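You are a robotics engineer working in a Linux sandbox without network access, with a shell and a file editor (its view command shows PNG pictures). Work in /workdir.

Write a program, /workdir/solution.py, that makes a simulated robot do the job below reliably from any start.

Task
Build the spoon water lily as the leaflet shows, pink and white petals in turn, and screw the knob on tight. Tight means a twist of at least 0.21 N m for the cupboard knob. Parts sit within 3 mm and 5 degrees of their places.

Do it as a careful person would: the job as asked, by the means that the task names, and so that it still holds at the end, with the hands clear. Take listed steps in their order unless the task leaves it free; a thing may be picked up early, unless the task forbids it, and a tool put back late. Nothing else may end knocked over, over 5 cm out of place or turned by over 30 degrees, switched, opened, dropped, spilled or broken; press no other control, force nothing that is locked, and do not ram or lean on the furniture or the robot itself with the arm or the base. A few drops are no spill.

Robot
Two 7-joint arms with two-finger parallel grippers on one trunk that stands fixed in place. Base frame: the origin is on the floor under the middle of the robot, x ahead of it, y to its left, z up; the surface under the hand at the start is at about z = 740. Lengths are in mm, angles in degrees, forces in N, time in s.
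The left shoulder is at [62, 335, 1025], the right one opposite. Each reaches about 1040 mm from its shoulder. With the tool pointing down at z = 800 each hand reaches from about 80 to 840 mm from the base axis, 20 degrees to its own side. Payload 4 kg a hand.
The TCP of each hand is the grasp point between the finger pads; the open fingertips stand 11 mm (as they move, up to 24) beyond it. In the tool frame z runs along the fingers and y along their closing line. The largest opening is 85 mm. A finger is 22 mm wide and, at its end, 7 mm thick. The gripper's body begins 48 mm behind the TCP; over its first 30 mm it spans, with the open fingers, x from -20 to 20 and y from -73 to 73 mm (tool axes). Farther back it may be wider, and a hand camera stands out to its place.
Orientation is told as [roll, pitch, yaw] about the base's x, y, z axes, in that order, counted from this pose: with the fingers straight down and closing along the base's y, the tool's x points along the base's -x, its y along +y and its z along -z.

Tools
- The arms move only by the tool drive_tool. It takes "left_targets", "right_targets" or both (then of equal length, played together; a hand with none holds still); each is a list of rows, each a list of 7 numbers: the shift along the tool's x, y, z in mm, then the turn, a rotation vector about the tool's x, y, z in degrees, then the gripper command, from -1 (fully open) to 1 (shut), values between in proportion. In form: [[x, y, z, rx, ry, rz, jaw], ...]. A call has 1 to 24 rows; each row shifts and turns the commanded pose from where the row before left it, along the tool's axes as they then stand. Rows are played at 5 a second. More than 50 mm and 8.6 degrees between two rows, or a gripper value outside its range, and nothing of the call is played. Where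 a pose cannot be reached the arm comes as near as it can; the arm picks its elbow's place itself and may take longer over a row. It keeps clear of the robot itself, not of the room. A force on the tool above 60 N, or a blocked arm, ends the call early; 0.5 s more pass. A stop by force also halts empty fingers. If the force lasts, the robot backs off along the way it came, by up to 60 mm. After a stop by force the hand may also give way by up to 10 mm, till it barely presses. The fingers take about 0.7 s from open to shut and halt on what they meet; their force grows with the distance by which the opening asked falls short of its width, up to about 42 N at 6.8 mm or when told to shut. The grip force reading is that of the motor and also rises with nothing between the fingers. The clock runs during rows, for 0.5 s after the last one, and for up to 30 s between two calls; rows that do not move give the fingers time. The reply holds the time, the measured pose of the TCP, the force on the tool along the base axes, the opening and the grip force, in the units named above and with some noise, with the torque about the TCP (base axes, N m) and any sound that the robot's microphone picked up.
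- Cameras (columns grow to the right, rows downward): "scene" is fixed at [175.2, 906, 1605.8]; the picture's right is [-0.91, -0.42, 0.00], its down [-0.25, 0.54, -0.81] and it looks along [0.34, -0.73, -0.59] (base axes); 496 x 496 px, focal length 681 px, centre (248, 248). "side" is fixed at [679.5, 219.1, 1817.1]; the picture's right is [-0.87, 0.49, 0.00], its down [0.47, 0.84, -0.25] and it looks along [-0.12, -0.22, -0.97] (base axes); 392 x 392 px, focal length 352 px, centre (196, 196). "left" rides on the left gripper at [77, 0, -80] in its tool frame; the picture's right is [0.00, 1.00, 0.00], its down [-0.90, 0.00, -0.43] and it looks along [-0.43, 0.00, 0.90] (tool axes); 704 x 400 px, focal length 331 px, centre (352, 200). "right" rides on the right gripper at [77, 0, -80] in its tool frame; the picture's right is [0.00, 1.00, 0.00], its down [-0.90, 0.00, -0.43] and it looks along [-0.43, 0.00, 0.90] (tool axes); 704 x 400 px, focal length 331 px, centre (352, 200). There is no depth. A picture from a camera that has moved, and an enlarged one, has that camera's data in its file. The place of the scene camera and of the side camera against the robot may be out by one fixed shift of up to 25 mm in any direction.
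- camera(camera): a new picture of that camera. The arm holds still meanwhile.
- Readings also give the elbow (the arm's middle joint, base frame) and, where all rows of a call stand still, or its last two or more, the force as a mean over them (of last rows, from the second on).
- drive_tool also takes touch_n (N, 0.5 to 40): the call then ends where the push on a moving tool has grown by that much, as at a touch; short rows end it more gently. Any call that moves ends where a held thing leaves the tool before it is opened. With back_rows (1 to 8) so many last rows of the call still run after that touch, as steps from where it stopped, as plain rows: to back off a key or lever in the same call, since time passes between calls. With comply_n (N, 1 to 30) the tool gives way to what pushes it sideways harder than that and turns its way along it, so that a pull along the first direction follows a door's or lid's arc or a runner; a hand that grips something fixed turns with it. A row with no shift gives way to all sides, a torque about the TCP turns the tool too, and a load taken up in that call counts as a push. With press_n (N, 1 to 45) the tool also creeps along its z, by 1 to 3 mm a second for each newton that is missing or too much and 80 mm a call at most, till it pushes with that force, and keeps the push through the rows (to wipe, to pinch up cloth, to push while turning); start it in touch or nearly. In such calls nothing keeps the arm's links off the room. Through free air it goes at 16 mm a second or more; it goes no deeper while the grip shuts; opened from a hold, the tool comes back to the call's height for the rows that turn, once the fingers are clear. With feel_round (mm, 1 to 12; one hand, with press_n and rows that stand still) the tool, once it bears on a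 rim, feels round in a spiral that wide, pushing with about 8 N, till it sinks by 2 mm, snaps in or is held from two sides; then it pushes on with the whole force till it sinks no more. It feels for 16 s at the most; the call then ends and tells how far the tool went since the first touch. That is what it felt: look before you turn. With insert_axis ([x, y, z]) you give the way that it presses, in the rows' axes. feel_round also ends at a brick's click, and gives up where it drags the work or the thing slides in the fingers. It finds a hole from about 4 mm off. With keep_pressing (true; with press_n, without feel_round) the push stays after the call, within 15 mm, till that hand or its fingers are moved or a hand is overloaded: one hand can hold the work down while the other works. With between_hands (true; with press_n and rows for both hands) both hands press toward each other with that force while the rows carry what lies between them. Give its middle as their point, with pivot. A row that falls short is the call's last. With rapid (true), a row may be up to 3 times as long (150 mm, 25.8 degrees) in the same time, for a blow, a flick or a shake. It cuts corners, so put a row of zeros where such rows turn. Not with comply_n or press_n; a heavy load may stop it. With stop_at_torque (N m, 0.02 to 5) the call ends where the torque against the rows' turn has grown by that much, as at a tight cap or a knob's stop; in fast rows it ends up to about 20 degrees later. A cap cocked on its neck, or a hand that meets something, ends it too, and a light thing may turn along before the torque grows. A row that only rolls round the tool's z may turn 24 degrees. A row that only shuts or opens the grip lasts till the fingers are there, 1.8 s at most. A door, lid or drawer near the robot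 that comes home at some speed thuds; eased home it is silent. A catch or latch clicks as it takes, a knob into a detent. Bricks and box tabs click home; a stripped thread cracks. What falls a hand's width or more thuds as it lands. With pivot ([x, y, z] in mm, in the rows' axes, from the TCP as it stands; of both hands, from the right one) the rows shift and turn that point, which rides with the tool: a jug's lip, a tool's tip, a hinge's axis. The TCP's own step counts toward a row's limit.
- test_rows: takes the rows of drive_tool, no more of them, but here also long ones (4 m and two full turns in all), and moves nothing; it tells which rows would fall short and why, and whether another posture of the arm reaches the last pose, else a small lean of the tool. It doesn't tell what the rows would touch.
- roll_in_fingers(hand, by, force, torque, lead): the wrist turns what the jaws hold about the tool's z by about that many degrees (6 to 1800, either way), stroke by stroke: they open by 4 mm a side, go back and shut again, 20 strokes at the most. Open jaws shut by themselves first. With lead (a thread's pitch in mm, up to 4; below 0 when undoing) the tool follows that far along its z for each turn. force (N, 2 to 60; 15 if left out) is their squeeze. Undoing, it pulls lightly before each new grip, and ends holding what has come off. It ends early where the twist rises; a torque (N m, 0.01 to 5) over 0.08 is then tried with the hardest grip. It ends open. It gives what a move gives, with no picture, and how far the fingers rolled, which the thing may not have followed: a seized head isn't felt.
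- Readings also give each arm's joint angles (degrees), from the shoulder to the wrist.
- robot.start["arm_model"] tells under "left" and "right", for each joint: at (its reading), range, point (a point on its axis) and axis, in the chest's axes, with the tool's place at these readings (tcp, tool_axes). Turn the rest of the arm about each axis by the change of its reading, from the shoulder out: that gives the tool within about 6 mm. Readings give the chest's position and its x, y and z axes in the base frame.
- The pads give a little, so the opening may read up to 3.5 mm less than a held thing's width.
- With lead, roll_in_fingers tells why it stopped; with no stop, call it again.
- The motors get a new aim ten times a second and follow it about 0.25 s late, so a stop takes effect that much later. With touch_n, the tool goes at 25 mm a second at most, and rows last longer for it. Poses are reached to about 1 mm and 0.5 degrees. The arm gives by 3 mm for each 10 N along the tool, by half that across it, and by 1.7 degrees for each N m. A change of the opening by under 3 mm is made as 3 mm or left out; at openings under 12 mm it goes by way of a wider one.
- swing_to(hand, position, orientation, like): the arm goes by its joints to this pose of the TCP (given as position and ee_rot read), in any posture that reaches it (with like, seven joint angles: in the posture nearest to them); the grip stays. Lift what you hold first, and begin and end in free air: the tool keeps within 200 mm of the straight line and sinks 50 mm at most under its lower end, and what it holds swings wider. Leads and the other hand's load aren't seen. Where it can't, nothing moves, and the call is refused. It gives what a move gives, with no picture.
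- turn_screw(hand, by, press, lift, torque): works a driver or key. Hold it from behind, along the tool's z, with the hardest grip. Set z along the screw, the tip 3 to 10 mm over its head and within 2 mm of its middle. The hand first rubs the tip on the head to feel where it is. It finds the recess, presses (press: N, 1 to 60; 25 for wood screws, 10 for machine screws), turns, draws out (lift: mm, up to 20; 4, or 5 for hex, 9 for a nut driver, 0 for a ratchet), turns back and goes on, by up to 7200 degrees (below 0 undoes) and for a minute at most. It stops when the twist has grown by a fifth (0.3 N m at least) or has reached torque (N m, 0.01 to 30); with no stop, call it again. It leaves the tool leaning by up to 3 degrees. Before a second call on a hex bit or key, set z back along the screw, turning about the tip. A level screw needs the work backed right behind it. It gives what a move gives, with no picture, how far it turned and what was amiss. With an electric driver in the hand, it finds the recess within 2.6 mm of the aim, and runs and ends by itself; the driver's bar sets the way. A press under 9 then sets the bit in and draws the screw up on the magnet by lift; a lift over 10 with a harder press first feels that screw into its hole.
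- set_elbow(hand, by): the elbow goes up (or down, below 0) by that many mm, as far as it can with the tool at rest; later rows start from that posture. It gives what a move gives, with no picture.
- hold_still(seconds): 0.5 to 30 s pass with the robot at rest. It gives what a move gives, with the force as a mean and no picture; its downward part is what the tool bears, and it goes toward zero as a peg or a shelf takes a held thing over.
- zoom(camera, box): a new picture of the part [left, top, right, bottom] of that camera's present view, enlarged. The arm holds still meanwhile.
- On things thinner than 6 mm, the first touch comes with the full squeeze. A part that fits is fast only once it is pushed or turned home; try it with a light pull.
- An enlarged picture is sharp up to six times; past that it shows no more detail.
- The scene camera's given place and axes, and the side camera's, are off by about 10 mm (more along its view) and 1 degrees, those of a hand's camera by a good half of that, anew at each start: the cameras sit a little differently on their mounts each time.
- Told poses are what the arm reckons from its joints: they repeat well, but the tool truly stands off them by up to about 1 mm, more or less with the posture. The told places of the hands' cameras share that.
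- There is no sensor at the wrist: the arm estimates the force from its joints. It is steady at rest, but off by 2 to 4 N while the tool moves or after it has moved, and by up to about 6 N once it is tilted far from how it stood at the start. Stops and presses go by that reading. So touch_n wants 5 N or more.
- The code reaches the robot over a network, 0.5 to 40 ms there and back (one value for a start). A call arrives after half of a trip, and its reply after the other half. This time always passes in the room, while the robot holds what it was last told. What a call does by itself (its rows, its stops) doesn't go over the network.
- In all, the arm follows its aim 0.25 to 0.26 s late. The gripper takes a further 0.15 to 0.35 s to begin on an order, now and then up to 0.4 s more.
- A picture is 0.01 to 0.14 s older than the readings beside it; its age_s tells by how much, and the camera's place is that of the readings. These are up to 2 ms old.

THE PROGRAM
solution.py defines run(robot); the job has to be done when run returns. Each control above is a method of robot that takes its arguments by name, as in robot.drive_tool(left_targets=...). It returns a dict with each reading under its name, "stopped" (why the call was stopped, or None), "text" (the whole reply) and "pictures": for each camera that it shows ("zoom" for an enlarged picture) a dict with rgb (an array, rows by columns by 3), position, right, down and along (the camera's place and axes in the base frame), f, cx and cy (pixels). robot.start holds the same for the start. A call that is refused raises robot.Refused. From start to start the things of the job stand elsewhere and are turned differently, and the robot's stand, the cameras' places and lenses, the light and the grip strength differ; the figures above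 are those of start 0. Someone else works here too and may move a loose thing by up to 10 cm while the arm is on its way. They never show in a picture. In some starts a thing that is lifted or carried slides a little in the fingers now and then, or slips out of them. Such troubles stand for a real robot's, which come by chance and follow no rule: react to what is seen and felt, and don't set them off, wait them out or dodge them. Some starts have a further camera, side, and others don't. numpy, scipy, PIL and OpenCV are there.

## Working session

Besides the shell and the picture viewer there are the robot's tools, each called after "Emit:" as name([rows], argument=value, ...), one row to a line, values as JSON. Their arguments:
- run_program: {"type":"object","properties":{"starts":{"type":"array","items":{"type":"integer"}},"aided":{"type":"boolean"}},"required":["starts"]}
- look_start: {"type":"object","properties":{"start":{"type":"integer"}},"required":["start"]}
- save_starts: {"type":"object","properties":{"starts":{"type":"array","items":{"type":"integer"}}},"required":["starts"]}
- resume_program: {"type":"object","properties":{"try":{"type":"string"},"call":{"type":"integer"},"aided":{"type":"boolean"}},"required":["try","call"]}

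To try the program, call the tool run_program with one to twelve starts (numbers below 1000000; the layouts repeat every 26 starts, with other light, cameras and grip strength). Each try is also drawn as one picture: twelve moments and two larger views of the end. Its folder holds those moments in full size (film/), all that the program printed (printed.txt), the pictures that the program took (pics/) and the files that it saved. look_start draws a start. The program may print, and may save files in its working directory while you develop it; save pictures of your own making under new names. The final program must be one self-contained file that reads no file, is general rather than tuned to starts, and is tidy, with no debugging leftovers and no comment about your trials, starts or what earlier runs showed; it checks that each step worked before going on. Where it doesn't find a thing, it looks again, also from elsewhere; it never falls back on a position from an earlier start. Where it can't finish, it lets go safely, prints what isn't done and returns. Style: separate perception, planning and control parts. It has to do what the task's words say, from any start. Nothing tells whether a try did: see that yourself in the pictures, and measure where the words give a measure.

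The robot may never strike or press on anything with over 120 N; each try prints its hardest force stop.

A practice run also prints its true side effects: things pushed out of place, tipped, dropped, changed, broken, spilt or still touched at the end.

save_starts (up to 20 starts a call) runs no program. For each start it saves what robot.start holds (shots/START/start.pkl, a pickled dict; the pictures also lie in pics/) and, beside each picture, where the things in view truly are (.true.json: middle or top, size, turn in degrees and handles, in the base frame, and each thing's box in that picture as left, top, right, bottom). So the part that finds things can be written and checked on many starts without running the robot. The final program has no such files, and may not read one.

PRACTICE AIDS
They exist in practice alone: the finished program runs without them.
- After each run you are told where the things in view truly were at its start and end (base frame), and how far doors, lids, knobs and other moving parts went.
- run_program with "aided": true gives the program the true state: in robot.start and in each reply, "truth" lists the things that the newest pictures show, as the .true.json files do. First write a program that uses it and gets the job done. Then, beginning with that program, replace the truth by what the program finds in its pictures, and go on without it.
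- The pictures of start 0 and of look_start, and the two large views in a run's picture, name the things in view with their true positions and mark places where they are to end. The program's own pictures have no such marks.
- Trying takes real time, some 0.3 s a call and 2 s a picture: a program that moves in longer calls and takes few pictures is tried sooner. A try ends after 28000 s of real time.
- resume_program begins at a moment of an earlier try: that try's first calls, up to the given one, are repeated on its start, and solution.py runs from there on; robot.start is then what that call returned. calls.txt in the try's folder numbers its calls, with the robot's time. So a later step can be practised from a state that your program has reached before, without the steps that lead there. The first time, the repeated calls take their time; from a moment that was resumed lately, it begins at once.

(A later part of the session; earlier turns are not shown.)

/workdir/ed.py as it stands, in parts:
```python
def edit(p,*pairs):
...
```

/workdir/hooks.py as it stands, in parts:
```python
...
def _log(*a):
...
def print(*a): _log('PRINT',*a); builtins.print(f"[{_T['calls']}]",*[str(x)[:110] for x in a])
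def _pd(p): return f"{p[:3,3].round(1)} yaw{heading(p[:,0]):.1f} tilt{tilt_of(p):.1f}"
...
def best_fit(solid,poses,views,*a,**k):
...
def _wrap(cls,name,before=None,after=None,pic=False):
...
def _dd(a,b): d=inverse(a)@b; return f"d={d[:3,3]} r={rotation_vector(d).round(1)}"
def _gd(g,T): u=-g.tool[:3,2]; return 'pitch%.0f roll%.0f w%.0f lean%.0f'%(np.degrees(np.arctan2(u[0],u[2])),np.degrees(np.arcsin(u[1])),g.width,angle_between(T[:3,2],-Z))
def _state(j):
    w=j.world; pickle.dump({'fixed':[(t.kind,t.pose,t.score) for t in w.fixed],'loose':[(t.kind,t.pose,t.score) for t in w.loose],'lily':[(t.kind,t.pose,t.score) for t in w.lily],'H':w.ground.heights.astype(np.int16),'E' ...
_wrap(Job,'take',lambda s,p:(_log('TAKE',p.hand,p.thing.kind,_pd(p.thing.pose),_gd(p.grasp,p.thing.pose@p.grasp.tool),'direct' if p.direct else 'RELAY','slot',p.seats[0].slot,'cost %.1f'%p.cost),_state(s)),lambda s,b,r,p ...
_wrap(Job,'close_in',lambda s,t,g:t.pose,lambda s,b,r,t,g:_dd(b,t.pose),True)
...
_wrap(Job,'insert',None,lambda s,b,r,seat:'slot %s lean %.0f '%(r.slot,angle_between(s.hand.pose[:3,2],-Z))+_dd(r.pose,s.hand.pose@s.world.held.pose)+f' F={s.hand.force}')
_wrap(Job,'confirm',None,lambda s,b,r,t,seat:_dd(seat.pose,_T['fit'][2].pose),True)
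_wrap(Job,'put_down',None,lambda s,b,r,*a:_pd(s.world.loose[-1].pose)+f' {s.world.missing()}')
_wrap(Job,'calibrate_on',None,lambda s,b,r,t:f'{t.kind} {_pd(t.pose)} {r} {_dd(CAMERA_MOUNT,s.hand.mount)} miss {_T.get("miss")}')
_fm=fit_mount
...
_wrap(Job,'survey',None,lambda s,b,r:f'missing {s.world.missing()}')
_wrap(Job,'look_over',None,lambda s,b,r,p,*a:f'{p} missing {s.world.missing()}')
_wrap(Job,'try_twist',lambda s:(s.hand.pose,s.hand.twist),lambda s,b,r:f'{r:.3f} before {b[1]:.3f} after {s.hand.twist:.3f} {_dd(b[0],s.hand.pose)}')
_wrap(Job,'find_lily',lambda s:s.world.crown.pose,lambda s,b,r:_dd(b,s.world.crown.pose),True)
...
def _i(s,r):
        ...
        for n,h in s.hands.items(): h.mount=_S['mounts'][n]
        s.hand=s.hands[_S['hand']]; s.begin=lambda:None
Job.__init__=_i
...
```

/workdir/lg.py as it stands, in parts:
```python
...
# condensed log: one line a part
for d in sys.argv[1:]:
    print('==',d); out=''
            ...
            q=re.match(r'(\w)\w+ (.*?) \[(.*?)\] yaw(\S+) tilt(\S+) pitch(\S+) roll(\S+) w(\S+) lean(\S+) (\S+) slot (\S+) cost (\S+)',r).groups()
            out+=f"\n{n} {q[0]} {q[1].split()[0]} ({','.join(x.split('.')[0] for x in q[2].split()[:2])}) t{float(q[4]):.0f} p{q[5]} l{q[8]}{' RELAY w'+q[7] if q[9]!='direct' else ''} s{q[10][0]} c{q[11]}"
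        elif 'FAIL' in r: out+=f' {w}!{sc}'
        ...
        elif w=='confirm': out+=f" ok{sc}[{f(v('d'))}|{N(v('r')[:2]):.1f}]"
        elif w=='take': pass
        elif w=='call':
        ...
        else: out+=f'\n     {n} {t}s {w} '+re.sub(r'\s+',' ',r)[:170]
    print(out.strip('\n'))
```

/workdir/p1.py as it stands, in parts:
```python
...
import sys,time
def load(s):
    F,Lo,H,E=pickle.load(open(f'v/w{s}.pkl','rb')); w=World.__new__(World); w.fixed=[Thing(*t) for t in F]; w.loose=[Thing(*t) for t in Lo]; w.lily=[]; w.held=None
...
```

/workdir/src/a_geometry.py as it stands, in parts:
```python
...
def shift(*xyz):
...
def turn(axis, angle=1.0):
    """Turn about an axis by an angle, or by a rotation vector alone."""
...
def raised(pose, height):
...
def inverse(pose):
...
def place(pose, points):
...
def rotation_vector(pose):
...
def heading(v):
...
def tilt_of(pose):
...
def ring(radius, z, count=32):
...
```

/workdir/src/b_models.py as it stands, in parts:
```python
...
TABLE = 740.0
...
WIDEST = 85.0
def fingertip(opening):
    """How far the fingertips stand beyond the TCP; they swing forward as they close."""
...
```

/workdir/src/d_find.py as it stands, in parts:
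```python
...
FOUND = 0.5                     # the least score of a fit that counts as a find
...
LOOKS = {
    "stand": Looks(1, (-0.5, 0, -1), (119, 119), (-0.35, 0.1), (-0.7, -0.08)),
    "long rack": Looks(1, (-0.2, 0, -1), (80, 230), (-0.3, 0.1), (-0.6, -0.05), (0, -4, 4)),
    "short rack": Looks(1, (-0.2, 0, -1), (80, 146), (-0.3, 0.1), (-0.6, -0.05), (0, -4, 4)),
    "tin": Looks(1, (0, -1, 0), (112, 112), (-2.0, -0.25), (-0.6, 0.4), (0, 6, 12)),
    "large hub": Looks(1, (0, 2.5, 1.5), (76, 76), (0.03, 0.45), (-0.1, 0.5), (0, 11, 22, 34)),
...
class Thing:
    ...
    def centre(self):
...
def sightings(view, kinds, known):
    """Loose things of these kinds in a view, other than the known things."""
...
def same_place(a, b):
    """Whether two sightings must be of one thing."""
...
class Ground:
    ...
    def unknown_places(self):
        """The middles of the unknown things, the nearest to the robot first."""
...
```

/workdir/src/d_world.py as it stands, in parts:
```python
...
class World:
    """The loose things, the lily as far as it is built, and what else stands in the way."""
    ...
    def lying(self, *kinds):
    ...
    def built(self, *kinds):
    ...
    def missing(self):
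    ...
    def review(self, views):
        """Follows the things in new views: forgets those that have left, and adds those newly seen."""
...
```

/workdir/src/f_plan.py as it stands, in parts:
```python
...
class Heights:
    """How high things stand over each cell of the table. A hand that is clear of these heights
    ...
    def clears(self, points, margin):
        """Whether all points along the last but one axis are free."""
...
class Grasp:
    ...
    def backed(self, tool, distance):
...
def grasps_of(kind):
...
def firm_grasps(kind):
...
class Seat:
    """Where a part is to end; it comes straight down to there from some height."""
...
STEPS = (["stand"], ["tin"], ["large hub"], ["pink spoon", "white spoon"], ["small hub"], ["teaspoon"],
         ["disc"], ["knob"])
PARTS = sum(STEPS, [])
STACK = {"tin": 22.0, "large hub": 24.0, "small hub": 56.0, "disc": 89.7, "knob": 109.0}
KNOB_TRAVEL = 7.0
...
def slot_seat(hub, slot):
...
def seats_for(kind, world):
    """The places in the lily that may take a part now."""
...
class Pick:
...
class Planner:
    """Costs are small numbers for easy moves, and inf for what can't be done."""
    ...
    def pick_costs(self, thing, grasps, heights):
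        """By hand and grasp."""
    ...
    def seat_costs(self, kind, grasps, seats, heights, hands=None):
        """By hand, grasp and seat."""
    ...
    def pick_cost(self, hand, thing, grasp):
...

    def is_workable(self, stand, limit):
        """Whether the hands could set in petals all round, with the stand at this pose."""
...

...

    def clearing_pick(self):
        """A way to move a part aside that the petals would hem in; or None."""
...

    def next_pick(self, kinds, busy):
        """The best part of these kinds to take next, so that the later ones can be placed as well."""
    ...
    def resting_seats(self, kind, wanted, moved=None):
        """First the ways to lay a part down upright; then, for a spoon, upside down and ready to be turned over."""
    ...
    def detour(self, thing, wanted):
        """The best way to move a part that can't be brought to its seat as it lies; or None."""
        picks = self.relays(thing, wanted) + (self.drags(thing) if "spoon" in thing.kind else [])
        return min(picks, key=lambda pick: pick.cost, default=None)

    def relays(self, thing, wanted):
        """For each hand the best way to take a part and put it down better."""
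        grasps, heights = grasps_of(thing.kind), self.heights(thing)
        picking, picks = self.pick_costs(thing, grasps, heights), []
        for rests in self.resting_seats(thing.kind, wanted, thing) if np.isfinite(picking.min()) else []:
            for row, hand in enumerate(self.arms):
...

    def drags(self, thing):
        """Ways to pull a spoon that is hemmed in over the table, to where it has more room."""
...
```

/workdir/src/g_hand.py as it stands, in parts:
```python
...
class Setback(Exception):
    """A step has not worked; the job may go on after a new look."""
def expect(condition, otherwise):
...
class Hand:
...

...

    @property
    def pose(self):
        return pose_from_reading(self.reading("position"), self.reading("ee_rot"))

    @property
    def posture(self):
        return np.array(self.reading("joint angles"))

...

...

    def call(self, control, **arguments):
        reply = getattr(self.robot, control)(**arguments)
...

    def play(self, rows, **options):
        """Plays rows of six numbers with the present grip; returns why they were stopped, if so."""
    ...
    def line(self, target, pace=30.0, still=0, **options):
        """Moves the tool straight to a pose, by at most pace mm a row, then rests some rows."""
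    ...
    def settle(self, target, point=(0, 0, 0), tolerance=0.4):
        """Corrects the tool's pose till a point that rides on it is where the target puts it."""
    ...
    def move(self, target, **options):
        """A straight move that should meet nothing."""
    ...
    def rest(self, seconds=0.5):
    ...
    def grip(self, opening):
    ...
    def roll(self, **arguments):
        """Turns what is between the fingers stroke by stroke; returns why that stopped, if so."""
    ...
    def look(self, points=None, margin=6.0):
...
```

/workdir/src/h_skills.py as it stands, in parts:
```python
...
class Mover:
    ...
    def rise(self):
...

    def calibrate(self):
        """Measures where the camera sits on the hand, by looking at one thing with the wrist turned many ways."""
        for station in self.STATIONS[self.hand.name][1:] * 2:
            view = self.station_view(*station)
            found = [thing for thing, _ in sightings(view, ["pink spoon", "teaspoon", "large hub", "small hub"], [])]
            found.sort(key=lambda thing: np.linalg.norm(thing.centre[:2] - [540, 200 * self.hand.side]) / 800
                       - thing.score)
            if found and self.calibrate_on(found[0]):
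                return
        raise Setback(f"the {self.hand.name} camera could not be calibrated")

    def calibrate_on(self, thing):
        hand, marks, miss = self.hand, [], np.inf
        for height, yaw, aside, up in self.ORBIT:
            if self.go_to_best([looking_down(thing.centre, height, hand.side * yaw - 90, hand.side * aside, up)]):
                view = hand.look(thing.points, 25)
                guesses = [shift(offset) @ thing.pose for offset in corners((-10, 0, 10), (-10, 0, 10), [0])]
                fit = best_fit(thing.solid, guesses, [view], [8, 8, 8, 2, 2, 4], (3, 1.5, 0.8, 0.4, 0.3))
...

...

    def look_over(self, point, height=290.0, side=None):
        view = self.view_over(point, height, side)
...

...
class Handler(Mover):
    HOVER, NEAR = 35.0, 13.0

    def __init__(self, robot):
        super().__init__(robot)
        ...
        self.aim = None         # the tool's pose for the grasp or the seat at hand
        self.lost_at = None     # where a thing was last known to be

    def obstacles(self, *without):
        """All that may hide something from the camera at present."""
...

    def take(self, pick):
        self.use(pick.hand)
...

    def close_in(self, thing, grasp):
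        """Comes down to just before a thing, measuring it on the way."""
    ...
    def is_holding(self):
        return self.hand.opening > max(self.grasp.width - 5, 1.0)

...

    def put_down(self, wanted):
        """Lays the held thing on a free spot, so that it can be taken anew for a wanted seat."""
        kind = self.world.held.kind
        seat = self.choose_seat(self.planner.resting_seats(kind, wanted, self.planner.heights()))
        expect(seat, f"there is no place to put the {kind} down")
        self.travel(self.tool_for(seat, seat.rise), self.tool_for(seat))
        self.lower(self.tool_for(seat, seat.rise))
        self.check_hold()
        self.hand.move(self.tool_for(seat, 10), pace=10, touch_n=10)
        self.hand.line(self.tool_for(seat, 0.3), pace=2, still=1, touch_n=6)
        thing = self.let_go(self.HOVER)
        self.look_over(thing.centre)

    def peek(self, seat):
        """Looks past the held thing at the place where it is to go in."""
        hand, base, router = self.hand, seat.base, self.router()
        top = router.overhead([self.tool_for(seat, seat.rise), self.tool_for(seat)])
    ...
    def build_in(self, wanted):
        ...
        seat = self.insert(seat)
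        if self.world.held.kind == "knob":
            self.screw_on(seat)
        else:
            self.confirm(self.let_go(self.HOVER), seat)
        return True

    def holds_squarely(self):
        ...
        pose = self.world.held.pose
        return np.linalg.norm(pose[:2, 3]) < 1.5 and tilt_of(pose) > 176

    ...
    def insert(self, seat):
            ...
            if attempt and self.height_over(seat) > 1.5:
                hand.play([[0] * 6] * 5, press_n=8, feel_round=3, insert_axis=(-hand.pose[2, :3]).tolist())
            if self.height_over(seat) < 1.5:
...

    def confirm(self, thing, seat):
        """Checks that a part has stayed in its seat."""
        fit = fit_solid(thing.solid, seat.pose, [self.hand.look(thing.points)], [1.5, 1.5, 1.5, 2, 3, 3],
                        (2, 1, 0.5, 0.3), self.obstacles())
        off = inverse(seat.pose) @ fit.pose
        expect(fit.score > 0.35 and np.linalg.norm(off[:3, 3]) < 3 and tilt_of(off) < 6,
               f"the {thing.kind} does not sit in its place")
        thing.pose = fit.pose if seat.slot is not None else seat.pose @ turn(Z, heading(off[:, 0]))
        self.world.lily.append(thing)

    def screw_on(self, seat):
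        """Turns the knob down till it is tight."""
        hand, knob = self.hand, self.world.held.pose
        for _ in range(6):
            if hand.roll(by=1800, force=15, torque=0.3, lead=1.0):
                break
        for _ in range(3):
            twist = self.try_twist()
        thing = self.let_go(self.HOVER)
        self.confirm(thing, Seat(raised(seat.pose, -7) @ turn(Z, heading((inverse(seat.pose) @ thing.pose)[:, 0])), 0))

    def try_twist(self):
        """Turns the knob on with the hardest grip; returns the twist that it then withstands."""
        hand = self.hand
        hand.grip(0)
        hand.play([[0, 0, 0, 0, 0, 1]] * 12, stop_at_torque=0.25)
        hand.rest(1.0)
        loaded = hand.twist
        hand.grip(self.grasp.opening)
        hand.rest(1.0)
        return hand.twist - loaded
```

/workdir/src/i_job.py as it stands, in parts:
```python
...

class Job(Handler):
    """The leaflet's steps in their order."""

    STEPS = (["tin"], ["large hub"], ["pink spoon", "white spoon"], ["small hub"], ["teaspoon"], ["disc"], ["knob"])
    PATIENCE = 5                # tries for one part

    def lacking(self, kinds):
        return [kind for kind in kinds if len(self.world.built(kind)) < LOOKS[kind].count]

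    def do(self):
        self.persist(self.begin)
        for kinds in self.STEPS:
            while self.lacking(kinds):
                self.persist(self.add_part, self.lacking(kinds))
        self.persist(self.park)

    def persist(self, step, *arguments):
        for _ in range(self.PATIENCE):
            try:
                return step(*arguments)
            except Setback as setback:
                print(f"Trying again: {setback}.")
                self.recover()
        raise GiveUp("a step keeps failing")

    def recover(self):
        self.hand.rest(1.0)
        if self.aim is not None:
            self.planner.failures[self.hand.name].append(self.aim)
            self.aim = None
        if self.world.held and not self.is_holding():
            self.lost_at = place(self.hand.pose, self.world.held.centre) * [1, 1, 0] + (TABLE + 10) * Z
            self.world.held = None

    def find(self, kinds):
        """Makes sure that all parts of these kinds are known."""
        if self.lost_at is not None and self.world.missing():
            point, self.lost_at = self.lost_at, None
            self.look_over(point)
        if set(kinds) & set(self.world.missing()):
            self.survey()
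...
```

```bash
cd /workdir; cat > e1.py <<'EOF'
from ed import edit
edit('f_plan.py',
 (("    def is_workable(self","    def clearing_pick("),'''    def lily_cost(self, stand):
        """The cost of the hardest place for a petal, with the stand at this pose."""
        heights = Heights(self.world.ground, self.world.fixed + self.world.lying("long rack", "short rack"))
        if not heights.clears(place(stand, ring(112, 55)), Heights.FAIR):
            return np.inf
        hubs = [Thing("small hub", raised(stand, STACK["small hub"]) @ turn(Z, angle)) for angle in range(0, 360, 15)]
        grasps = firm_grasps("teaspoon")
        costs = self.seat_costs("teaspoon", grasps, [slot_seat(hub, 0) for hub in hubs], heights).min(0)
        return (costs.T + [grasp.cost for grasp in grasps]).min(1).max()

    def stand_pick(self, stand):
        """A short move of the stand to where the hands can work all round it; None if it needs or has none."""
        if self.lily_cost(stand.pose) < 3:
            return None
        heights, grasps = self.heights(stand), grasps_of("stand")
        for radii in ((25, 40), (70,), (100,)):
            poses = [shift(offset) @ stand.pose for radius in radii for offset in ring(radius, 0, 12)]
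            seats = [Seat(pose, 35.0, cost=self.lily_cost(pose)) for pose in poses
                     if heights.clears(place(pose, ring(60, 2, 90)), Heights.FAIR)]
            seats = sorted((seat for seat in seats if seat.cost < 2.5), key=lambda seat: seat.cost)[:1]
            if seats:
                costs = self.pick_costs(stand, grasps, heights) + self.seat_costs("stand", grasps, seats, heights)[..., 0]
                hand, grasp = np.unravel_index(costs.argmin(), costs.shape)
                if np.isfinite(costs.min()):
                    return Pick(list(self.arms)[hand], stand, grasps[grasp], seats, True, costs.min())
        return None

'''),
 ("""        picks = self.relays(thing, wanted) + (self.drags(thing) if "spoon" in thing.kind else [])
""","""        picking = self.pick_costs(thing, grasps_of(thing.kind), self.heights(thing))
        picks = self.relays(thing, picking, wanted)
        if "spoon" in thing.kind and (picking.min() > 1.5 or not picks):
            picks += self.drags(thing)
"""),
 ("def relays(self, thing, wanted):","def relays(self, thing, picking, wanted):"),
 ("""        grasps, heights = grasps_of(thing.kind), self.heights(thing)
        picking, picks = self.pick_costs(thing, grasps, heights), []
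""","""        grasps, heights, picks = grasps_of(thing.kind), self.heights(thing), []
"""))
edit('h_skills.py',
 (("    def calibrate(self):","    def calibrate_on("),'''    def calibrate(self):
        """Measures where the camera sits on the hand, by looking at one thing with the wrist turned many ways."""
        def awkwardness(thing):
            return (np.linalg.norm(thing.centre[:2] - [540, 200 * self.hand.side]) / 800 - thing.score
                    + sum(same_place(thing, other) for other in tried) + (tilt_of(thing.pose) > 90))

        tried = []
        for station in self.STATIONS[self.hand.name][1:] * 2:
            view = self.station_view(*station)
            found = [thing for thing, _ in sightings(view, ["pink spoon", "teaspoon", "large hub", "small hub"], [])]
            if found:
                tried.append(min(found, key=awkwardness))
                if self.calibrate_on(tried[-1]):
                    return
        raise Setback(f"the {self.hand.name} camera could not be calibrated")

'''),
 (("    def look_over(self","    def load("),'''    def look_over(self, point, height=290.0, sides=(90, -90)):
        """Brings what is known of a place up to date, with the hand on its side of the table."""
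        if not self.world.held and point[1] * self.hand.side < -150:
            self.use("left" if point[1] > 0 else "right")
        views = [self.view_over(point, height, side) for side in sides]
        if any(views):
            self.world.review([view for view in views if view])

'''),
 (("    def take(self, pick):","    def close_in("),'''    def reach_for(self, pick):
        """Brings the fingertips to just before a thing."""
        self.use(pick.hand)
        hand, world, thing, grasp = self.hand, self.world, pick.thing, pick.grasp
        planned, self.aim = self.planner.pick_cost(hand.name, thing, grasp), thing.pose @ grasp.tool
        self.rise()
        hand.grip(WIDEST)
        self.travel(raised(thing.pose @ grasp.tool, self.HOVER), thing.pose @ grasp.tool)
        self.lost_at = thing.centre
        world.review([hand.look()])
        expect(thing in world.loose, f"the {thing.kind} is no longer where it was")
        hand.grip(grasp.opening)
        self.close_in(thing, grasp)
        expect(self.planner.pick_cost(hand.name, thing, grasp) < max(planned + 1, Planner.DETOUR),
               f"there is less room round the {thing.kind} than it seemed")
        hand.settle(grasp.backed(thing.pose @ grasp.tool, 8), fingertip(grasp.width) * Z)

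    def take(self, pick):
        self.reach_for(pick)
        hand, world, thing, grasp = self.hand, self.world, pick.thing, pick.grasp
        hand.line(thing.pose @ grasp.tool, pace=2, still=1, touch_n=7)
        if np.linalg.norm((hand.pose - thing.pose @ grasp.tool)[:3, 3]) > 2.5:
            self.lose(thing, "can't be reached: the fingers met something")
        hand.grip(0)
        if not -6 < hand.opening - grasp.width < 2.5 or hand.opening < 1.5:
            hand.grip(grasp.opening)
            hand.move(grasp.backed(hand.pose, self.NEAR))
            self.lose(thing, "is not between the fingers as it should be")
        world.loose.remove(thing)
        self.grasp, self.gripped, self.aim, self.lost_at = grasp, inverse(hand.pose) @ thing.pose, None, None
        world.held = Thing(thing.kind, self.gripped)
        hand.move(raised(hand.pose, self.HOVER), pace=15)
        self.check_hold()

    def drag(self, pick):
        """Sets the shut fingers' tips on a spoon's bowl and pulls it over the table."""
        self.reach_for(pick)
        hand, thing = self.hand, pick.thing
        hand.line(raised(thing.pose @ pick.grasp.tool, -16), pace=2, touch_n=6)
        self.world.loose.remove(thing)
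        self.lost_at = thing.centre + pick.pull
        hand.line(shift(pick.pull) @ hand.pose, pace=4, press_n=6, insert_axis=hand.downward)
        hand.move(raised(hand.pose, self.HOVER), pace=10)

'''),
 ("max(self.grasp.width - 5, 1.0)","max(self.grasp.width - 7, 1.0)"),
 (("    def put_down(self, wanted):","    def peek("),'''    def put_down(self, wanted):
        """Lays the held thing on a free spot, so that it can be taken anew for a wanted seat."""
        kind = self.world.held.kind
        seat = next(filter(None, map(self.choose_seat, self.planner.resting_seats(kind, wanted))), None)
        expect(seat, f"there is no place to put the {kind} down")
        self.travel(self.tool_for(seat, seat.rise), self.tool_for(seat))
        self.set_down(seat)

    def set_down(self, seat):
        self.lower(self.tool_for(seat, seat.rise))
        self.check_hold()
        self.hand.move(self.tool_for(seat, 10), pace=10, touch_n=10)
        self.hand.line(self.tool_for(seat, 0.3), pace=2, still=1, touch_n=6)
        self.let_go(self.HOVER)

'''),
 ("""        if self.world.held.kind == "knob":
            self.screw_on(seat)
        else:
            self.confirm(self.let_go(self.HOVER), seat)
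""","""        if self.world.held.kind == "knob":
            seat = self.screw_on(seat)
        self.confirm(self.let_go(self.HOVER), seat)
"""),
 ("return np.linalg.norm(pose[:2, 3]) < 1.5 and tilt_of(pose) > 176","return abs(pose[0, 3]) < 1.5 and abs(pose[0, 2]) < np.sin(np.radians(4))"),
 ("insert_axis=(-hand.pose[2, :3]).tolist())","insert_axis=hand.downward)"),
 (("    def confirm(self, thing, seat):",None),'''    def confirm(self, thing, seat):
        """Checks that a part has stayed in its seat, if need be from other sides as well."""
        turns = (0, 15, 30) if thing.kind == "knob" else (0,)
        views = [self.hand.look(thing.points)]
        for side in (None, 90, -90):
            fit = best_fit(thing.solid, [seat.pose @ turn(Z, angle) for angle in turns], views[-2:],
                           [1.5, 1.5, 1.5, 2, 3, 3 * len(turns)], (2, 1, 0.5, 0.3), self.obstacles())
            off = inverse(seat.pose) @ fit.pose
            if fit.score > 0.35 and np.linalg.norm(off[:3, 3]) < 3 and tilt_of(off) < 6:
                thing.pose = fit.pose if seat.slot is not None else seat.pose @ turn(Z, heading(off[:, 0]))
                self.world.lily.append(thing)
                self.aim = self.lost_at = None
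                return
            views.append(self.view_over(thing.centre, 220, side) or views[-1])
        if fit.score > FOUND and thing.kind != "knob":
            self.world.loose.append(Thing(thing.kind, fit.pose))
        raise Setback(f"the {thing.kind} does not sit in its place")

    def screw_on(self, seat):
        """Turns the knob down till it is tight; returns the seat that it should then be in."""
        hand, square = self.hand, self.hand.pose
        for _ in range(3):
            for _ in range(5):
                if hand.roll(by=1800, force=15, torque=0.3, lead=1.0):
                    break
            rolled = rotation_vector(inverse(square) @ hand.pose)[2]
            hand.move(hand.pose @ turn(Z, -45 * np.ceil(rolled / 45) - 12))
            self.twist = self.tighten()
            if self.twist > self.TIGHT + 0.04:
                break
        return Seat(raised(seat.pose, -KNOB_TRAVEL), 0.0)

    def tighten(self):
        """Turns the knob on in small steps with the hardest grip; returns the twist that it then bears.
        The wrist's reading is rough, so it is averaged and set against that of the same steps in the free air."""
        def step():
            hand.play([[0, 0, 0, 0, 0, 1.5]] + [[0] * 6] * 3)
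            return hand.twist

        hand = self.hand
        free = np.mean([step() for _ in range(8)])
        hand.grip(0)
        expect(self.is_holding(), "the knob has come off")
        twists = []
        while len(twists) < 6 or (np.mean(twists[-6:]) < self.TIGHT + 0.09 and len(twists) < 26):
            twists.append(free - step())
        hand.grip(self.grasp.opening)
        return np.mean(twists[-6:])
'''),
 ("    HOVER, NEAR = 35.0, 13.0\n","    HOVER, NEAR = 35.0, 13.0\n    TIGHT = 0.21                # N m\n"),
 ("        self.lost_at = None     # where a thing was last known to be\n","        self.lost_at = None     # where a thing was last known to be\n        self.twist = 0.0        # what the knob has been tightened with\n"))
edit('g_hand.py',
 ("    def call(self, control","""    @property
    def downward(self):
        \"\"\"Straight down, in the tool's axes.\"\"\"
        return (-self.pose[2, :3]).tolist()

    def call(self, control"""))
edit('i_job.py',(("class Job(Handler):",None),'''class Job(Handler):
    """The leaflet's steps in their order."""

    PATIENCE = 14               # moves and tries for one part
    VANTAGES = [np.array([x, y, TABLE]) for y in (-450, -150, 150, 450) for x in (400, 720)]

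    def lacking(self, kinds):
        return [kind for kind in kinds if len(self.world.built(kind)) < LOOKS[kind].count]

    def next_kinds(self):
        return next(filter(None, map(self.lacking, STEPS)), [])

    def do(self):
        while self.next_kinds():
            self.persist(self.advance)
        if self.twist < self.TIGHT:
            raise GiveUp("the knob does not get tight")

    def persist(self, step):
        """Repeats a step till it tells that it has worked."""
        for _ in range(self.PATIENCE):
            try:
                if step():
                    return
            except Setback as setback:
                print(f"Trying again: {setback}.")
                self.recover()
        raise GiveUp("a step keeps failing")

    def recover(self):
        self.hand.rest(1.0)
        if self.aim is not None:
            self.planner.failures[self.hand.name].append(self.aim)
            self.aim = None
        if self.world.held and not self.is_holding():
            self.lost_at = place(self.hand.pose, self.world.held.centre) * [1, 1, 0] + (TABLE + 10) * Z
            self.world.held = None

    def advance(self):
        """One move toward the next part's being built in; returns whether it is."""
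        world = self.world
        if self.next_kinds() == ["tin"] and self.planner.stand_pick(world.crown):
            world.loose.append(world.lily.pop())
        kinds = self.next_kinds()
        if world.held:
            fits = world.held.kind in kinds and world.held.kind != "stand"
            return self.deliver(seats_for(world.held.kind, world) if fits else [], fits and self.grasp.firm)
        self.find(kinds)
        if kinds == ["stand"]:
            return self.set_up_stand()
        pick = self.choose_pick(kinds)
        if pick.pull is not None:
            self.drag(pick)
            return False
        self.take(pick)
        return self.deliver(pick.seats, pick.direct)

    def deliver(self, wanted, direct):
        """Builds the held part in, or else puts it down at a better place."""
        if direct and self.build_in(wanted):
            return True
        self.put_down(wanted)
        return False

    def set_up_stand(self):
        stand, = self.world.lying("stand")
        pick = self.planner.stand_pick(stand)
        if pick:
            self.take(pick)
            self.set_down(pick.seats[0])
        else:
            self.world.loose.remove(stand)
            self.world.lily.append(stand)
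        return not pick

    def choose_pick(self, kinds):
        pick = ((self.world.built("large hub") and self.planner.clearing_pick())
                or self.planner.next_pick(kinds, self.hand.name))
        if not pick:
            self.lose(self.world.lying(*kinds)[0], "can't be taken as it seems to lie")
        return pick

    def find(self, kinds):
        """Looks for what has been lost, and makes sure that all parts of these kinds are known."""
        def lacks(some):
            return sorted(set(some) & set(self.world.missing()))

        if self.world.ground.edges is None:
            self.survey()
        if self.lost_at is not None:
            for point in [self.lost_at, *(self.lost_at + ring(130, 0, 4))]:
                if lacks(PARTS):
                    self.look_over(point)
            self.lost_at = None
        for point in self.world.ground.unknown_places()[:4] + self.VANTAGES:
            if lacks(kinds):
                self.look_over(point, 340.0)
        if lacks(kinds):
            self.survey()
        if lacks(kinds):
            raise GiveUp(f"a {lacks(kinds)[0]} is nowhere to be seen")

    def withdraw(self):
        """Puts down what the hand holds, and clears the table; returns whether that is done."""
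        if self.world.held:
            self.put_down([])
        self.park()
        return True


def run(robot):
    job = Job(robot)
    try:
        job.do()
        print(f"The lily is built, and its knob is tightened with about {job.twist:.2f} N m.")
    except GiveUp as reason:
        print(f"Stopped: {reason}. Not built in: {', '.join(job.lacking(PARTS)) or 'nothing'}.")
    try:
        job.persist(job.withdraw)
    except GiveUp:
        print("The hand could not be brought to its side.")
'''))
s=open('hooks.py').read()
s=s.replace("_wrap(Job,'take',lambda s,p:(_log('TAKE',p.hand,p.thing.kind,_pd(p.thing.pose),_gd(p.grasp,p.thing.pose@p.grasp.tool),'direct' if p.direct else 'RELAY','slot',p.seats[0].slot,'cost %.1f'%p.cost),_state(s)),lambda s,b,r,p:f'width {s.hand.opening}')",
"""_wrap(Job,'reach_for',lambda s,p:(_log('TAKE',p.hand,p.thing.kind,_pd(p.thing.pose),_gd(p.grasp,p.thing.pose@p.grasp.tool),'direct' if p.direct else 'DRAG' if p.pull is not None else 'RELAY' if p.seats else 'CLEAR','slot',p.seats[0].slot if p.seats else None,'cost %.1f'%p.cost),_state(s)))
_wrap(Job,'take',None,lambda s,b,r,p:f'width {s.hand.opening}')
_wrap(Job,'drag',None,lambda s,b,r,p:f'pull {p.pull}')
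_wrap(Job,'lose',lambda s,t,why:_log('   LOSE',t.kind,_pd(t.pose),'opening',s.hand.opening))
_wrap(Job,'set_down',None,lambda s,b,r,seat:_pd(seat.pose))
_rv=World.review
def _review(w,views):
    old=list(w.loose); P={t:t.pose for t in old}; _rv(w,views)
    ch=[f'-{t.kind} {_pd(t.pose)}' for t in old if t not in w.loose]+[f'+{t.kind} {_pd(t.pose)} s{t.score:.2f}' for t in w.loose if t not in old]+[f'~{t.kind} {_dd(P[t],t.pose)}' for t in w.loose if t in old and t.pose is not P[t]]
    if ch and len(views)<6: _log('   review','; '.join(ch))
World.review=_review""")
s=s.replace("_wrap(Job,'put_down',None,lambda s,b,r,*a:_pd(s.world.loose[-1].pose)+f' {s.world.missing()}')\n","")
i=s.index("_wrap(Job,'try_twist'"); j=s.index("\n",i)
s=s[:i]+"_wrap(Job,'tighten',lambda s:s.hand.pose,lambda s,b,r:f'{r:.3f} {_dd(b,s.hand.pose)}')"+s[j:]
s=s.replace("; s.begin=lambda:None","")
s=s.replace("_wrap(Job,'look_over',None,lambda s,b,r,p,*a:f'{p} missing {s.world.missing()}')","_wrap(Job,'look_over',None,lambda s,b,r,p,*a:f'{p.round()} {s.world.missing()}')")
s=s.replace("_wrap(Job,'confirm',None,lambda s,b,r,t,seat:_dd(seat.pose,_T['fit'][2].pose),True)","_wrap(Job,'confirm',None,lambda s,b,r,t,seat:_dd(seat.pose,_T['fit'][2].pose),True)")
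open('hooks.py','w').write(s)
s=open('lg.py').read()
s=s.replace("{' RELAY w'+q[7] if q[9]!='direct' else ''}","{' '+q[9]+' w'+q[7] if q[9]!='direct' else ''}").replace("elif w=='take': pass","elif w in('take','look_over') and not(w=='look_over' and \"'\" in r): pass")
s=s.replace("    print(out.strip('\\n'))","""    L=out.strip('\\n').split('\\n')
    if BRIEF:
        plain=lambda l:re.fullmatch(r'\\d+ \\w \\w+ \\([^)]*\\) t\\d+ p\\S+ l\\d+ s\\S c[0-2]\\.\\d( T| in\\[[^]]*\\]| ok\\.[6-9]\\d\\[[^]]*\\]| me\\.\\d+\\[[^]]*\\]| cl\\.[6-9]\\d\\[[^]]*\\])*',l) and ' ok' in l
        L=[l for l in L if not plain(l) and not(l.startswith('  cal') and 'True' in l) and 'roll_in_fingers' not in l]
    print('\\n'.join(L))""").replace("for d in sys.argv[1:]:","BRIEF='-b' in sys.argv\nfor d in [a for a in sys.argv[1:] if a!='-b']:")
open('lg.py','w').write(s)
EOF
python e1.py; python build.py hooks.py; python p1.py q 11 21
```

```text
11 STAND[-12.  22.] left 1.2 l0.1 | l0.3 | R+t0.1@25 L+p0.1@25 L+p1.8@25 l0.4 l0.4 l0.4 l0.4 l1.1 l1.2 l1.6 l1.8 | r1.5 | l0.7 l0.6 l0.6 R*1.6@25 l1.8 R+t4.3DRAG[-80.   0.] l1.8 R*b4.0@25 l1.8 | R*0.4@0 l0.6 | R*0.7@0 l1.0 | 24s
21 l0.1 | r0.3 | R+t0.1@25 R+w0.1@25 L+p0.1@25 R+tb3.2@25 r0.4 r0.4 r0.4 r0.4 r0.4 l0.7 l0.4 l0.4 | r0.3 | r0.4 r0.4 r0.5 r0.6 r0.9 R*5.4@167 L*4.9@88 l0.6 | r0.6 | r0.0 | 20s
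```

Emit:
run_program(starts=[4,9,11,17,21,1])

```text
start 4: the program ran to its end; ended at 2142 s after 1407 calls; force stops 0; side effects: none; picture: runs/033_start4/film.png
truly, at the start (base frame, mm): lily stand middle [579.0, -7.0, 795.0], turned 80.0 degrees; tart tin middle [447.0, -316.0, 748.0], turned 88.0 degrees; large hub middle [503.0, -469.0, 756.0], turned -171.0 degrees; soup spoon middle [605.0, 303.0, 767.0], turned 173.0 degrees; soup spoon middle [377.0, 258.0, 743.0], turned 48.0 degrees; soup spoon middle [402.0, -43.0, 743.0], turned -137.0 degrees; soup spoon middle [569.0, 190.0, 743.0], turned 64.0 degrees; soup spoon middle [767.0, 318.0, 743.0], turned 13.0 degrees; soup spoon middle [526.0, 100.0, 743.0], turned 174.0 degrees; soup spoon middle [795.0, 258.0, 743.0], turned -37.0 degrees; soup spoon middle [622.0, 441.0, 743.0], turned -126.0 degrees; small hub middle [749.0, -467.0, 761.0], turned -134.0 degrees; teaspoon middle [584.0, -336.0, 750.0], turned -77.0 degrees; teaspoon middle [708.0, -11.0, 742.0], turned 94.0 degrees; teaspoon middle [520.0, -179.0, 742.0], turned -12.0 degrees; teaspoon middle [665.0, -158.0, 742.0], turned -47.0 degrees
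truly, at the end (base frame, mm): lily stand middle [579.0, -7.0, 795.0], turned 80.0 degrees; tart tin middle [580.0, -7.0, 770.0], turned -67.0 degrees; large hub middle [579.0, -7.0, 780.0], turned 30.0 degrees; soup spoon middle [519.0, -42.0, 787.0], turned -150.0 degrees; soup spoon middle [561.0, -75.0, 787.0], turned -105.0 degrees; soup spoon middle [545.0, 53.0, 787.0], turned 120.0 degrees; soup spoon middle [646.0, -26.0, 787.0], turned -15.0 degrees; soup spoon middle [613.0, -68.0, 787.0], turned -60.0 degrees; soup spoon middle [512.0, 10.0, 787.0], turned 165.0 degrees; soup spoon middle [639.0, 27.0, 787.0], turned 30.0 degrees; soup spoon middle [597.0, 60.0, 787.0], turned 75.0 degrees; small hub middle [579.0, -6.0, 818.0], turned 67.0 degrees; teaspoon middle [550.0, 33.0, 817.0], turned 127.0 degrees; teaspoon middle [609.0, -45.0, 817.0], turned -53.0 degrees; teaspoon middle [531.0, -12.0, 817.0], turned -173.0 degrees; teaspoon middle [599.0, 39.0, 817.0], turned 67.0 degrees
[117] Trying again: the tin is no longer where it was.
[1405] The lily is built, and its knob is tightened with about 0.30 N m.

start 9: the program ran to its end; ended at 1689 s after 1201 calls; force stops 0; side effects: none; picture: runs/033_start9/film.png
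truly, at the start (base frame, mm): lily stand middle [490.0, -52.0, 795.0], turned 85.0 degrees; tart tin middle [563.0, -292.0, 748.0], turned -83.0 degrees; large hub middle [590.0, -421.0, 756.0], turned -101.0 degrees; soup spoon middle [818.0, 337.0, 743.0], turned -115.0 degrees; soup spoon middle [449.0, 360.0, 743.0], turned 109.0 degrees; soup spoon middle [413.0, 54.0, 743.0], turned 93.0 degrees; soup spoon middle [570.0, 183.0, 761.0], turned -47.0 degrees; soup spoon middle [661.0, 439.0, 743.0], turned -63.0 degrees; soup spoon middle [418.0, 309.0, 743.0], turned -53.0 degrees; soup spoon middle [675.0, 171.0, 743.0], turned 59.0 degrees; soup spoon middle [616.0, 74.0, 743.0], turned -43.0 degrees; small hub middle [539.0, -537.0, 761.0], turned -179.0 degrees; teaspoon middle [621.0, -54.0, 742.0], turned -18.0 degrees; teaspoon middle [554.0, -206.0, 742.0], turned 110.0 degrees; teaspoon middle [830.0, -432.0, 742.0], turned -115.0 degrees; teaspoon middle [926.0, -324.0, 742.0], turned -150.0 degrees
truly, at the end (base frame, mm): lily stand middle [490.0, -52.0, 795.0], turned 85.0 degrees; tart tin middle [490.0, -52.0, 770.0], turned -30.0 degrees; large hub middle [491.0, -52.0, 780.0], turned -135.0 degrees; soup spoon middle [442.0, -102.0, 787.0], turned -135.0 degrees; soup spoon middle [491.0, -122.0, 787.0], turned -90.0 degrees; soup spoon middle [540.0, -3.0, 787.0], turned 45.0 degrees; soup spoon middle [423.0, -53.0, 763.0], turned -180.0 degrees; soup spoon middle [441.0, -4.0, 787.0], turned 135.0 degrees; soup spoon middle [560.0, -52.0, 787.0], turned 0.0 degrees; soup spoon middle [540.0, -101.0, 787.0], turned -45.0 degrees; soup spoon middle [490.0, 17.0, 787.0], turned 90.0 degrees; small hub middle [490.0, -52.0, 818.0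], turned -74.0 degrees; teaspoon middle [442.0, -41.0, 817.0], turned 166.0 degrees; teaspoon middle [456.0, -87.0, 817.0], turned -134.0 degrees; teaspoon middle [537.0, -63.0, 817.0], turned -14.0 degrees; teaspoon middle [970.0, -307.0, 737.0], turned -146.0 degrees
[350] Trying again: there is less room round the pink spoon than it seemed.
[899] Trying again: a move was stopped: stopped in row 4 (right hand): the held thing left the tool; the commanded p
[989] Trying again: there is less room round the teaspoon than it seemed.
[993] Trying again: the arm finds no way there.
[996] Trying again: the arm finds no way there.
[1097] Trying again: the teaspoon can't be taken as it seems to lie.
[1125] Trying again: the teaspoon lies otherwise than it seemed.
[1136] Trying again: the teaspoon lies otherwise than it seemed.
[1137] Trying again: the teaspoon can't be taken as it seems to lie.
[1168] Trying again: the teaspoon lies otherwise than it seemed.
[1172] Trying again: the arm finds no way there.
[1175] Trying again: the arm finds no way there.
[1178] Trying again: the arm finds no way there.
[1181] Trying again: the arm finds no way there.
[1184] Trying again: the arm finds no way there.
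[1187] Trying again: the arm finds no way there.
[1190] Trying again: the arm finds no way there.
[1193] Trying again: the arm finds no way there.
[1196] Trying again: the arm finds no way there.
[1197] Stopped: a step keeps failing. Not built in: teaspoon, disc, knob.

start 11: the program ran to its end; ended at 1049 s after 727 calls; force stops 0; side effects: none; picture: runs/033_start11/film.png
truly, at the start (base frame, mm): lily stand middle [746.0, 124.0, 795.0], turned 2.0 degrees; tart tin middle [600.0, -129.0, 748.0], turned 9.0 degrees; large hub middle [416.0, -201.0, 756.0], turned 19.0 degrees; soup spoon middle [510.0, 283.0, 743.0], turned -90.0 degrees; soup spoon middle [648.0, 141.0, 743.0], turned -89.0 degrees; soup spoon middle [546.0, 50.0, 743.0], turned 123.0 degrees; soup spoon middle [522.0, 392.0, 743.0], turned 129.0 degrees; soup spoon middle [779.0, 574.0, 743.0], turned -131.0 degrees; soup spoon middle [530.0, 160.0, 743.0], turned 176.0 degrees; soup spoon middle [588.0, 480.0, 743.0], turned 56.0 degrees; soup spoon middle [732.0, 235.0, 767.0], turned 0.0 degrees; small hub middle [852.0, -400.0, 761.0], turned 164.0 degrees; teaspoon middle [639.0, -307.0, 742.0], turned -34.0 degrees; teaspoon middle [712.0, -178.0, 760.0], turned -42.0 degrees; teaspoon middle [513.0, -41.0, 742.0], turned 33.0 degrees; teaspoon middle [754.0, 34.0, 742.0], turned -123.0 degrees
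truly, at the end (base frame, mm): lily stand middle [370.0, 51.0, 795.0], turned 0.0 degrees; tart tin middle [370.0, 51.0, 770.0], turned -19.0 degrees; large hub middle [370.0, 51.0, 780.0], turned 0.0 degrees; soup spoon middle [440.0, 52.0, 787.0], turned 0.0 degrees; soup spoon middle [420.0, 3.0, 787.0], turned -45.0 degrees; soup spoon middle [371.0, -18.0, 787.0], turned -90.0 degrees; soup spoon middle [420.0, 100.0, 787.0], turned 45.0 degrees; soup spoon middle [370.0, 121.0, 787.0], turned 90.0 degrees; soup spoon middle [321.0, 101.0, 787.0], turned 135.0 degrees; soup spoon middle [301.0, 51.0, 787.0], turned -180.0 degrees; soup spoon middle [321.0, 2.0, 787.0], turned -135.0 degrees; small hub middle [852.0, -400.0, 761.0], turned 164.0 degrees; teaspoon middle [639.0, -307.0, 742.0], turned -34.0 degrees; teaspoon middle [712.0, -178.0, 760.0], turned -42.0 degrees; teaspoon middle [513.0, -41.0, 742.0], turned 33.0 degrees; teaspoon middle [754.0, 34.0, 742.0], turned -123.0 degrees
[129] Trying again: a move was stopped: stopped in row 3 (left hand): the arm was blocked; the commanded pose is now
[131] Trying again: a move was stopped: stopped in row 5 (left hand): the arm was blocked; the commanded pose is now
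[133] Trying again: a move was stopped: stopped in row 5 (left hand): the arm was blocked; the commanded pose is now
[542] Trying again: a move was stopped: stopped in row 3 (left hand): the held thing left the tool; the commanded po
[562] Trying again: the arm finds no way there.
[563] Trying again: the arm finds no way there.
[564] Trying again: the arm finds no way there.
[565] Trying again: the arm finds no way there.
[566] Trying again: the arm finds no way there.
[567] Trying again: the arm finds no way there.
[713] Trying again: the arm finds no way there.
[714] Trying again: the arm finds no way there.
[715] Trying again: the arm finds no way there.
[716] Trying again: the arm finds no way there.
[717] Trying again: the arm finds no way there.
[718] Trying again: the arm finds no way there.
[719] Trying again: the arm finds no way there.
[720] Trying again: the arm finds no way there.
[721] Trying again: the arm finds no way there.
[722] Trying again: the arm finds no way there.
[723] Trying again: the arm finds no way there.
[724] Trying again: the arm finds no way there.
[725] Trying again: the arm finds no way there.
[726] Trying again: the arm finds no way there.
[727] Stopped: a step keeps failing. Not built in: small hub, teaspoon, disc, knob.

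start 17: the program ran to its end; ended at 1698 s after 1120 calls; force stops 0; side effects: none; picture: runs/033_start17/film.png
truly, at the start (base frame, mm): lily stand middle [695.0, 75.0, 795.0], turned -80.0 degrees; tart tin middle [540.0, -249.0, 748.0], turned -96.0 degrees; large hub middle [532.0, -373.0, 756.0], turned -97.0 degrees; soup spoon middle [563.0, 297.0, 743.0], turned 99.0 degrees; soup spoon middle [381.0, 320.0, 743.0], turned -71.0 degrees; soup spoon middle [504.0, 407.0, 743.0], turned 113.0 degrees; soup spoon middle [543.0, -41.0, 743.0], turned -40.0 degrees; soup spoon middle [518.0, 191.0, 743.0], turned 136.0 degrees; soup spoon middle [697.0, 230.0, 743.0], turned -84.0 degrees; soup spoon middle [750.0, 295.0, 743.0], turned 23.0 degrees; soup spoon middle [694.0, 508.0, 743.0], turned -92.0 degrees; small hub middle [415.0, -148.0, 761.0], turned -2.0 degrees; teaspoon middle [561.0, 13.0, 742.0], turned 137.0 degrees; teaspoon middle [650.0, -393.0, 742.0], turned 0.0 degrees; teaspoon middle [658.0, -277.0, 760.0], turned 91.0 degrees; teaspoon middle [672.0, -90.0, 742.0], turned 0.0 degrees
truly, at the end (base frame, mm): lily stand middle [371.0, 20.0, 795.0], turned -76.0 degrees; tart tin middle [372.0, 20.0, 770.0], turned -149.0 degrees; large hub middle [371.0, 19.0, 780.0], turned -137.0 degrees; soup spoon middle [369.0, -50.0, 787.0], turned -92.0 degrees; soup spoon middle [422.0, 66.0, 787.0], turned 43.0 degrees; soup spoon middle [301.0, 21.0, 787.0], turned 178.0 degrees; soup spoon middle [323.0, 70.0, 787.0], turned 133.0 degrees; soup spoon middle [440.0, 17.0, 787.0], turned -2.0 degrees; soup spoon middle [419.0, -31.0, 787.0], turned -47.0 degrees; soup spoon middle [374.0, 89.0, 787.0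], turned 88.0 degrees; soup spoon middle [320.0, -28.0, 787.0], turned -137.0 degrees; small hub middle [371.0, 21.0, 818.0], turned 66.0 degrees; teaspoon middle [419.0, 26.0, 817.0], turned 6.0 degrees; teaspoon middle [400.0, -18.0, 817.0], turned -54.0 degrees; teaspoon middle [342.0, 60.0, 817.0], turned 126.0 degrees; teaspoon middle [390.0, 65.0, 817.0], turned 66.0 degrees
[123] Trying again: a move was stopped: stopped in row 3 (left hand): the arm was blocked; the commanded pose is now
[125] Trying again: a move was stopped: stopped in row 5 (left hand): the arm was blocked; the commanded pose is now
[296] Trying again: there is less room round the white spoon than it seemed.
[1118] The lily is built, and its knob is tightened with about 0.32 N m.

start 21: the program ran to its end; ended at 2030 s after 1370 calls; force stops 0; side effects: none; picture: runs/033_start21/film.png
truly, at the start (base frame, mm): lily stand middle [625.0, -50.0, 795.0], turned -90.0 degrees; tart tin middle [479.0, -286.0, 748.0], turned 61.0 degrees; large hub middle [528.0, -473.0, 756.0], turned 87.0 degrees; soup spoon middle [507.0, 248.0, 743.0], turned -103.0 degrees; soup spoon middle [512.0, 50.0, 743.0], turned -87.0 degrees; soup spoon middle [593.0, 52.0, 743.0], turned 96.0 degrees; soup spoon middle [562.0, -153.0, 743.0], turned -166.0 degrees; soup spoon middle [556.0, 427.0, 743.0], turned 11.0 degrees; soup spoon middle [734.0, 341.0, 756.0], turned 173.0 degrees; soup spoon middle [857.0, 254.0, 743.0], turned -152.0 degrees; soup spoon middle [417.0, 93.0, 743.0], turned -96.0 degrees; small hub middle [627.0, -484.0, 761.0], turned -86.0 degrees; teaspoon middle [723.0, -183.0, 742.0], turned 50.0 degrees; teaspoon middle [608.0, -280.0, 750.0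], turned -84.0 degrees; teaspoon middle [597.0, -398.0, 742.0], turned 90.0 degrees; teaspoon middle [665.0, -159.0, 742.0], turned 155.0 degrees
truly, at the end (base frame, mm): lily stand middle [625.0, -50.0, 795.0], turned -90.0 degrees; tart tin middle [625.0, -50.0, 770.0], turned 54.0 degrees; large hub middle [624.0, -50.0, 780.0], turned 90.0 degrees; soup spoon middle [624.0, -119.0, 787.0], turned -90.0 degrees; soup spoon middle [576.0, 0.0, 787.0], turned 135.0 degrees; soup spoon middle [694.0, -50.0, 787.0], turned 0.0 degrees; soup spoon middle [673.0, -99.0, 787.0], turned -45.0 degrees; soup spoon middle [624.0, 20.0, 787.0], turned 90.0 degrees; soup spoon middle [575.0, -99.0, 787.0], turned -135.0 degrees; soup spoon middle [555.0, -50.0, 787.0], turned 180.0 degrees; soup spoon middle [673.0, -1.0, 787.0], turned 45.0 degrees; small hub middle [625.0, -49.0, 818.0], turned 147.0 degrees; teaspoon middle [666.0, -76.0, 817.0], turned -33.0 degrees; teaspoon middle [628.0, 0.0, 817.0], turned 87.0 degrees; teaspoon middle [623.0, -98.0, 817.0], turned -93.0 degrees; teaspoon middle [581.0, -70.0, 817.0], turned -153.0 degrees
[1151] Trying again: the teaspoon is no longer where it was.
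[1368] The lily is built, and its knob is tightened with about 0.35 N m.

start 1: the program ran to its end; ended at 1900 s after 1256 calls; force stops 0; side effects: none; picture: runs/033_start1/film.png
truly, at the start (base frame, mm): lily stand middle [668.0, -66.0, 795.0], turned 82.0 degrees; tart tin middle [544.0, -219.0, 748.0], turned -93.0 degrees; large hub middle [381.0, -159.0, 756.0], turned 94.0 degrees; soup spoon middle [442.0, 81.0, 743.0], turned -51.0 degrees; soup spoon middle [460.0, 168.0, 743.0], turned -156.0 degrees; soup spoon middle [508.0, -35.0, 743.0], turned 177.0 degrees; soup spoon middle [634.0, 187.0, 763.0], turned -167.0 degrees; soup spoon middle [696.0, 311.0, 743.0], turned 75.0 degrees; soup spoon middle [884.0, 260.0, 743.0], turned -152.0 degrees; soup spoon middle [650.0, 456.0, 743.0], turned -166.0 degrees; soup spoon middle [712.0, 57.0, 743.0], turned 130.0 degrees; small hub middle [558.0, -384.0, 761.0], turned -110.0 degrees; teaspoon middle [656.0, -166.0, 742.0], turned -58.0 degrees; teaspoon middle [568.0, -456.0, 742.0], turned -175.0 degrees; teaspoon middle [769.0, -410.0, 742.0], turned -166.0 degrees; teaspoon middle [337.0, -342.0, 742.0], turned 70.0 degrees
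truly, at the end (base frame, mm): lily stand middle [668.0, -66.0, 795.0], turned 81.0 degrees; tart tin middle [669.0, -66.0, 770.0], turned -92.0 degrees; large hub middle [667.0, -66.0, 780.0], turned 89.0 degrees; soup spoon middle [667.0, -136.0, 787.0], turned -91.0 degrees; soup spoon middle [718.0, -18.0, 787.0], turned 44.0 degrees; soup spoon middle [737.0, -67.0, 787.0], turned -1.0 degrees; soup spoon middle [618.0, -115.0, 787.0], turned -136.0 degrees; soup spoon middle [669.0, 3.0, 787.0], turned 89.0 degrees; soup spoon middle [619.0, -16.0, 787.0], turned 134.0 degrees; soup spoon middle [598.0, -65.0, 787.0], turned 179.0 degrees; soup spoon middle [716.0, -116.0, 787.0], turned -46.0 degrees; small hub middle [668.0, -66.0, 818.0], turned -31.0 degrees; teaspoon middle [709.0, -91.0, 817.0], turned -31.0 degrees; teaspoon middle [626.0, -40.0, 817.0], turned 149.0 degrees; teaspoon middle [667.0, -115.0, 817.0], turned -91.0 degrees; teaspoon middle [669.0, -17.0, 817.0], turned 89.0 degrees
[1254] The lily is built, and its knob is tightened with about 0.27 N m.
```

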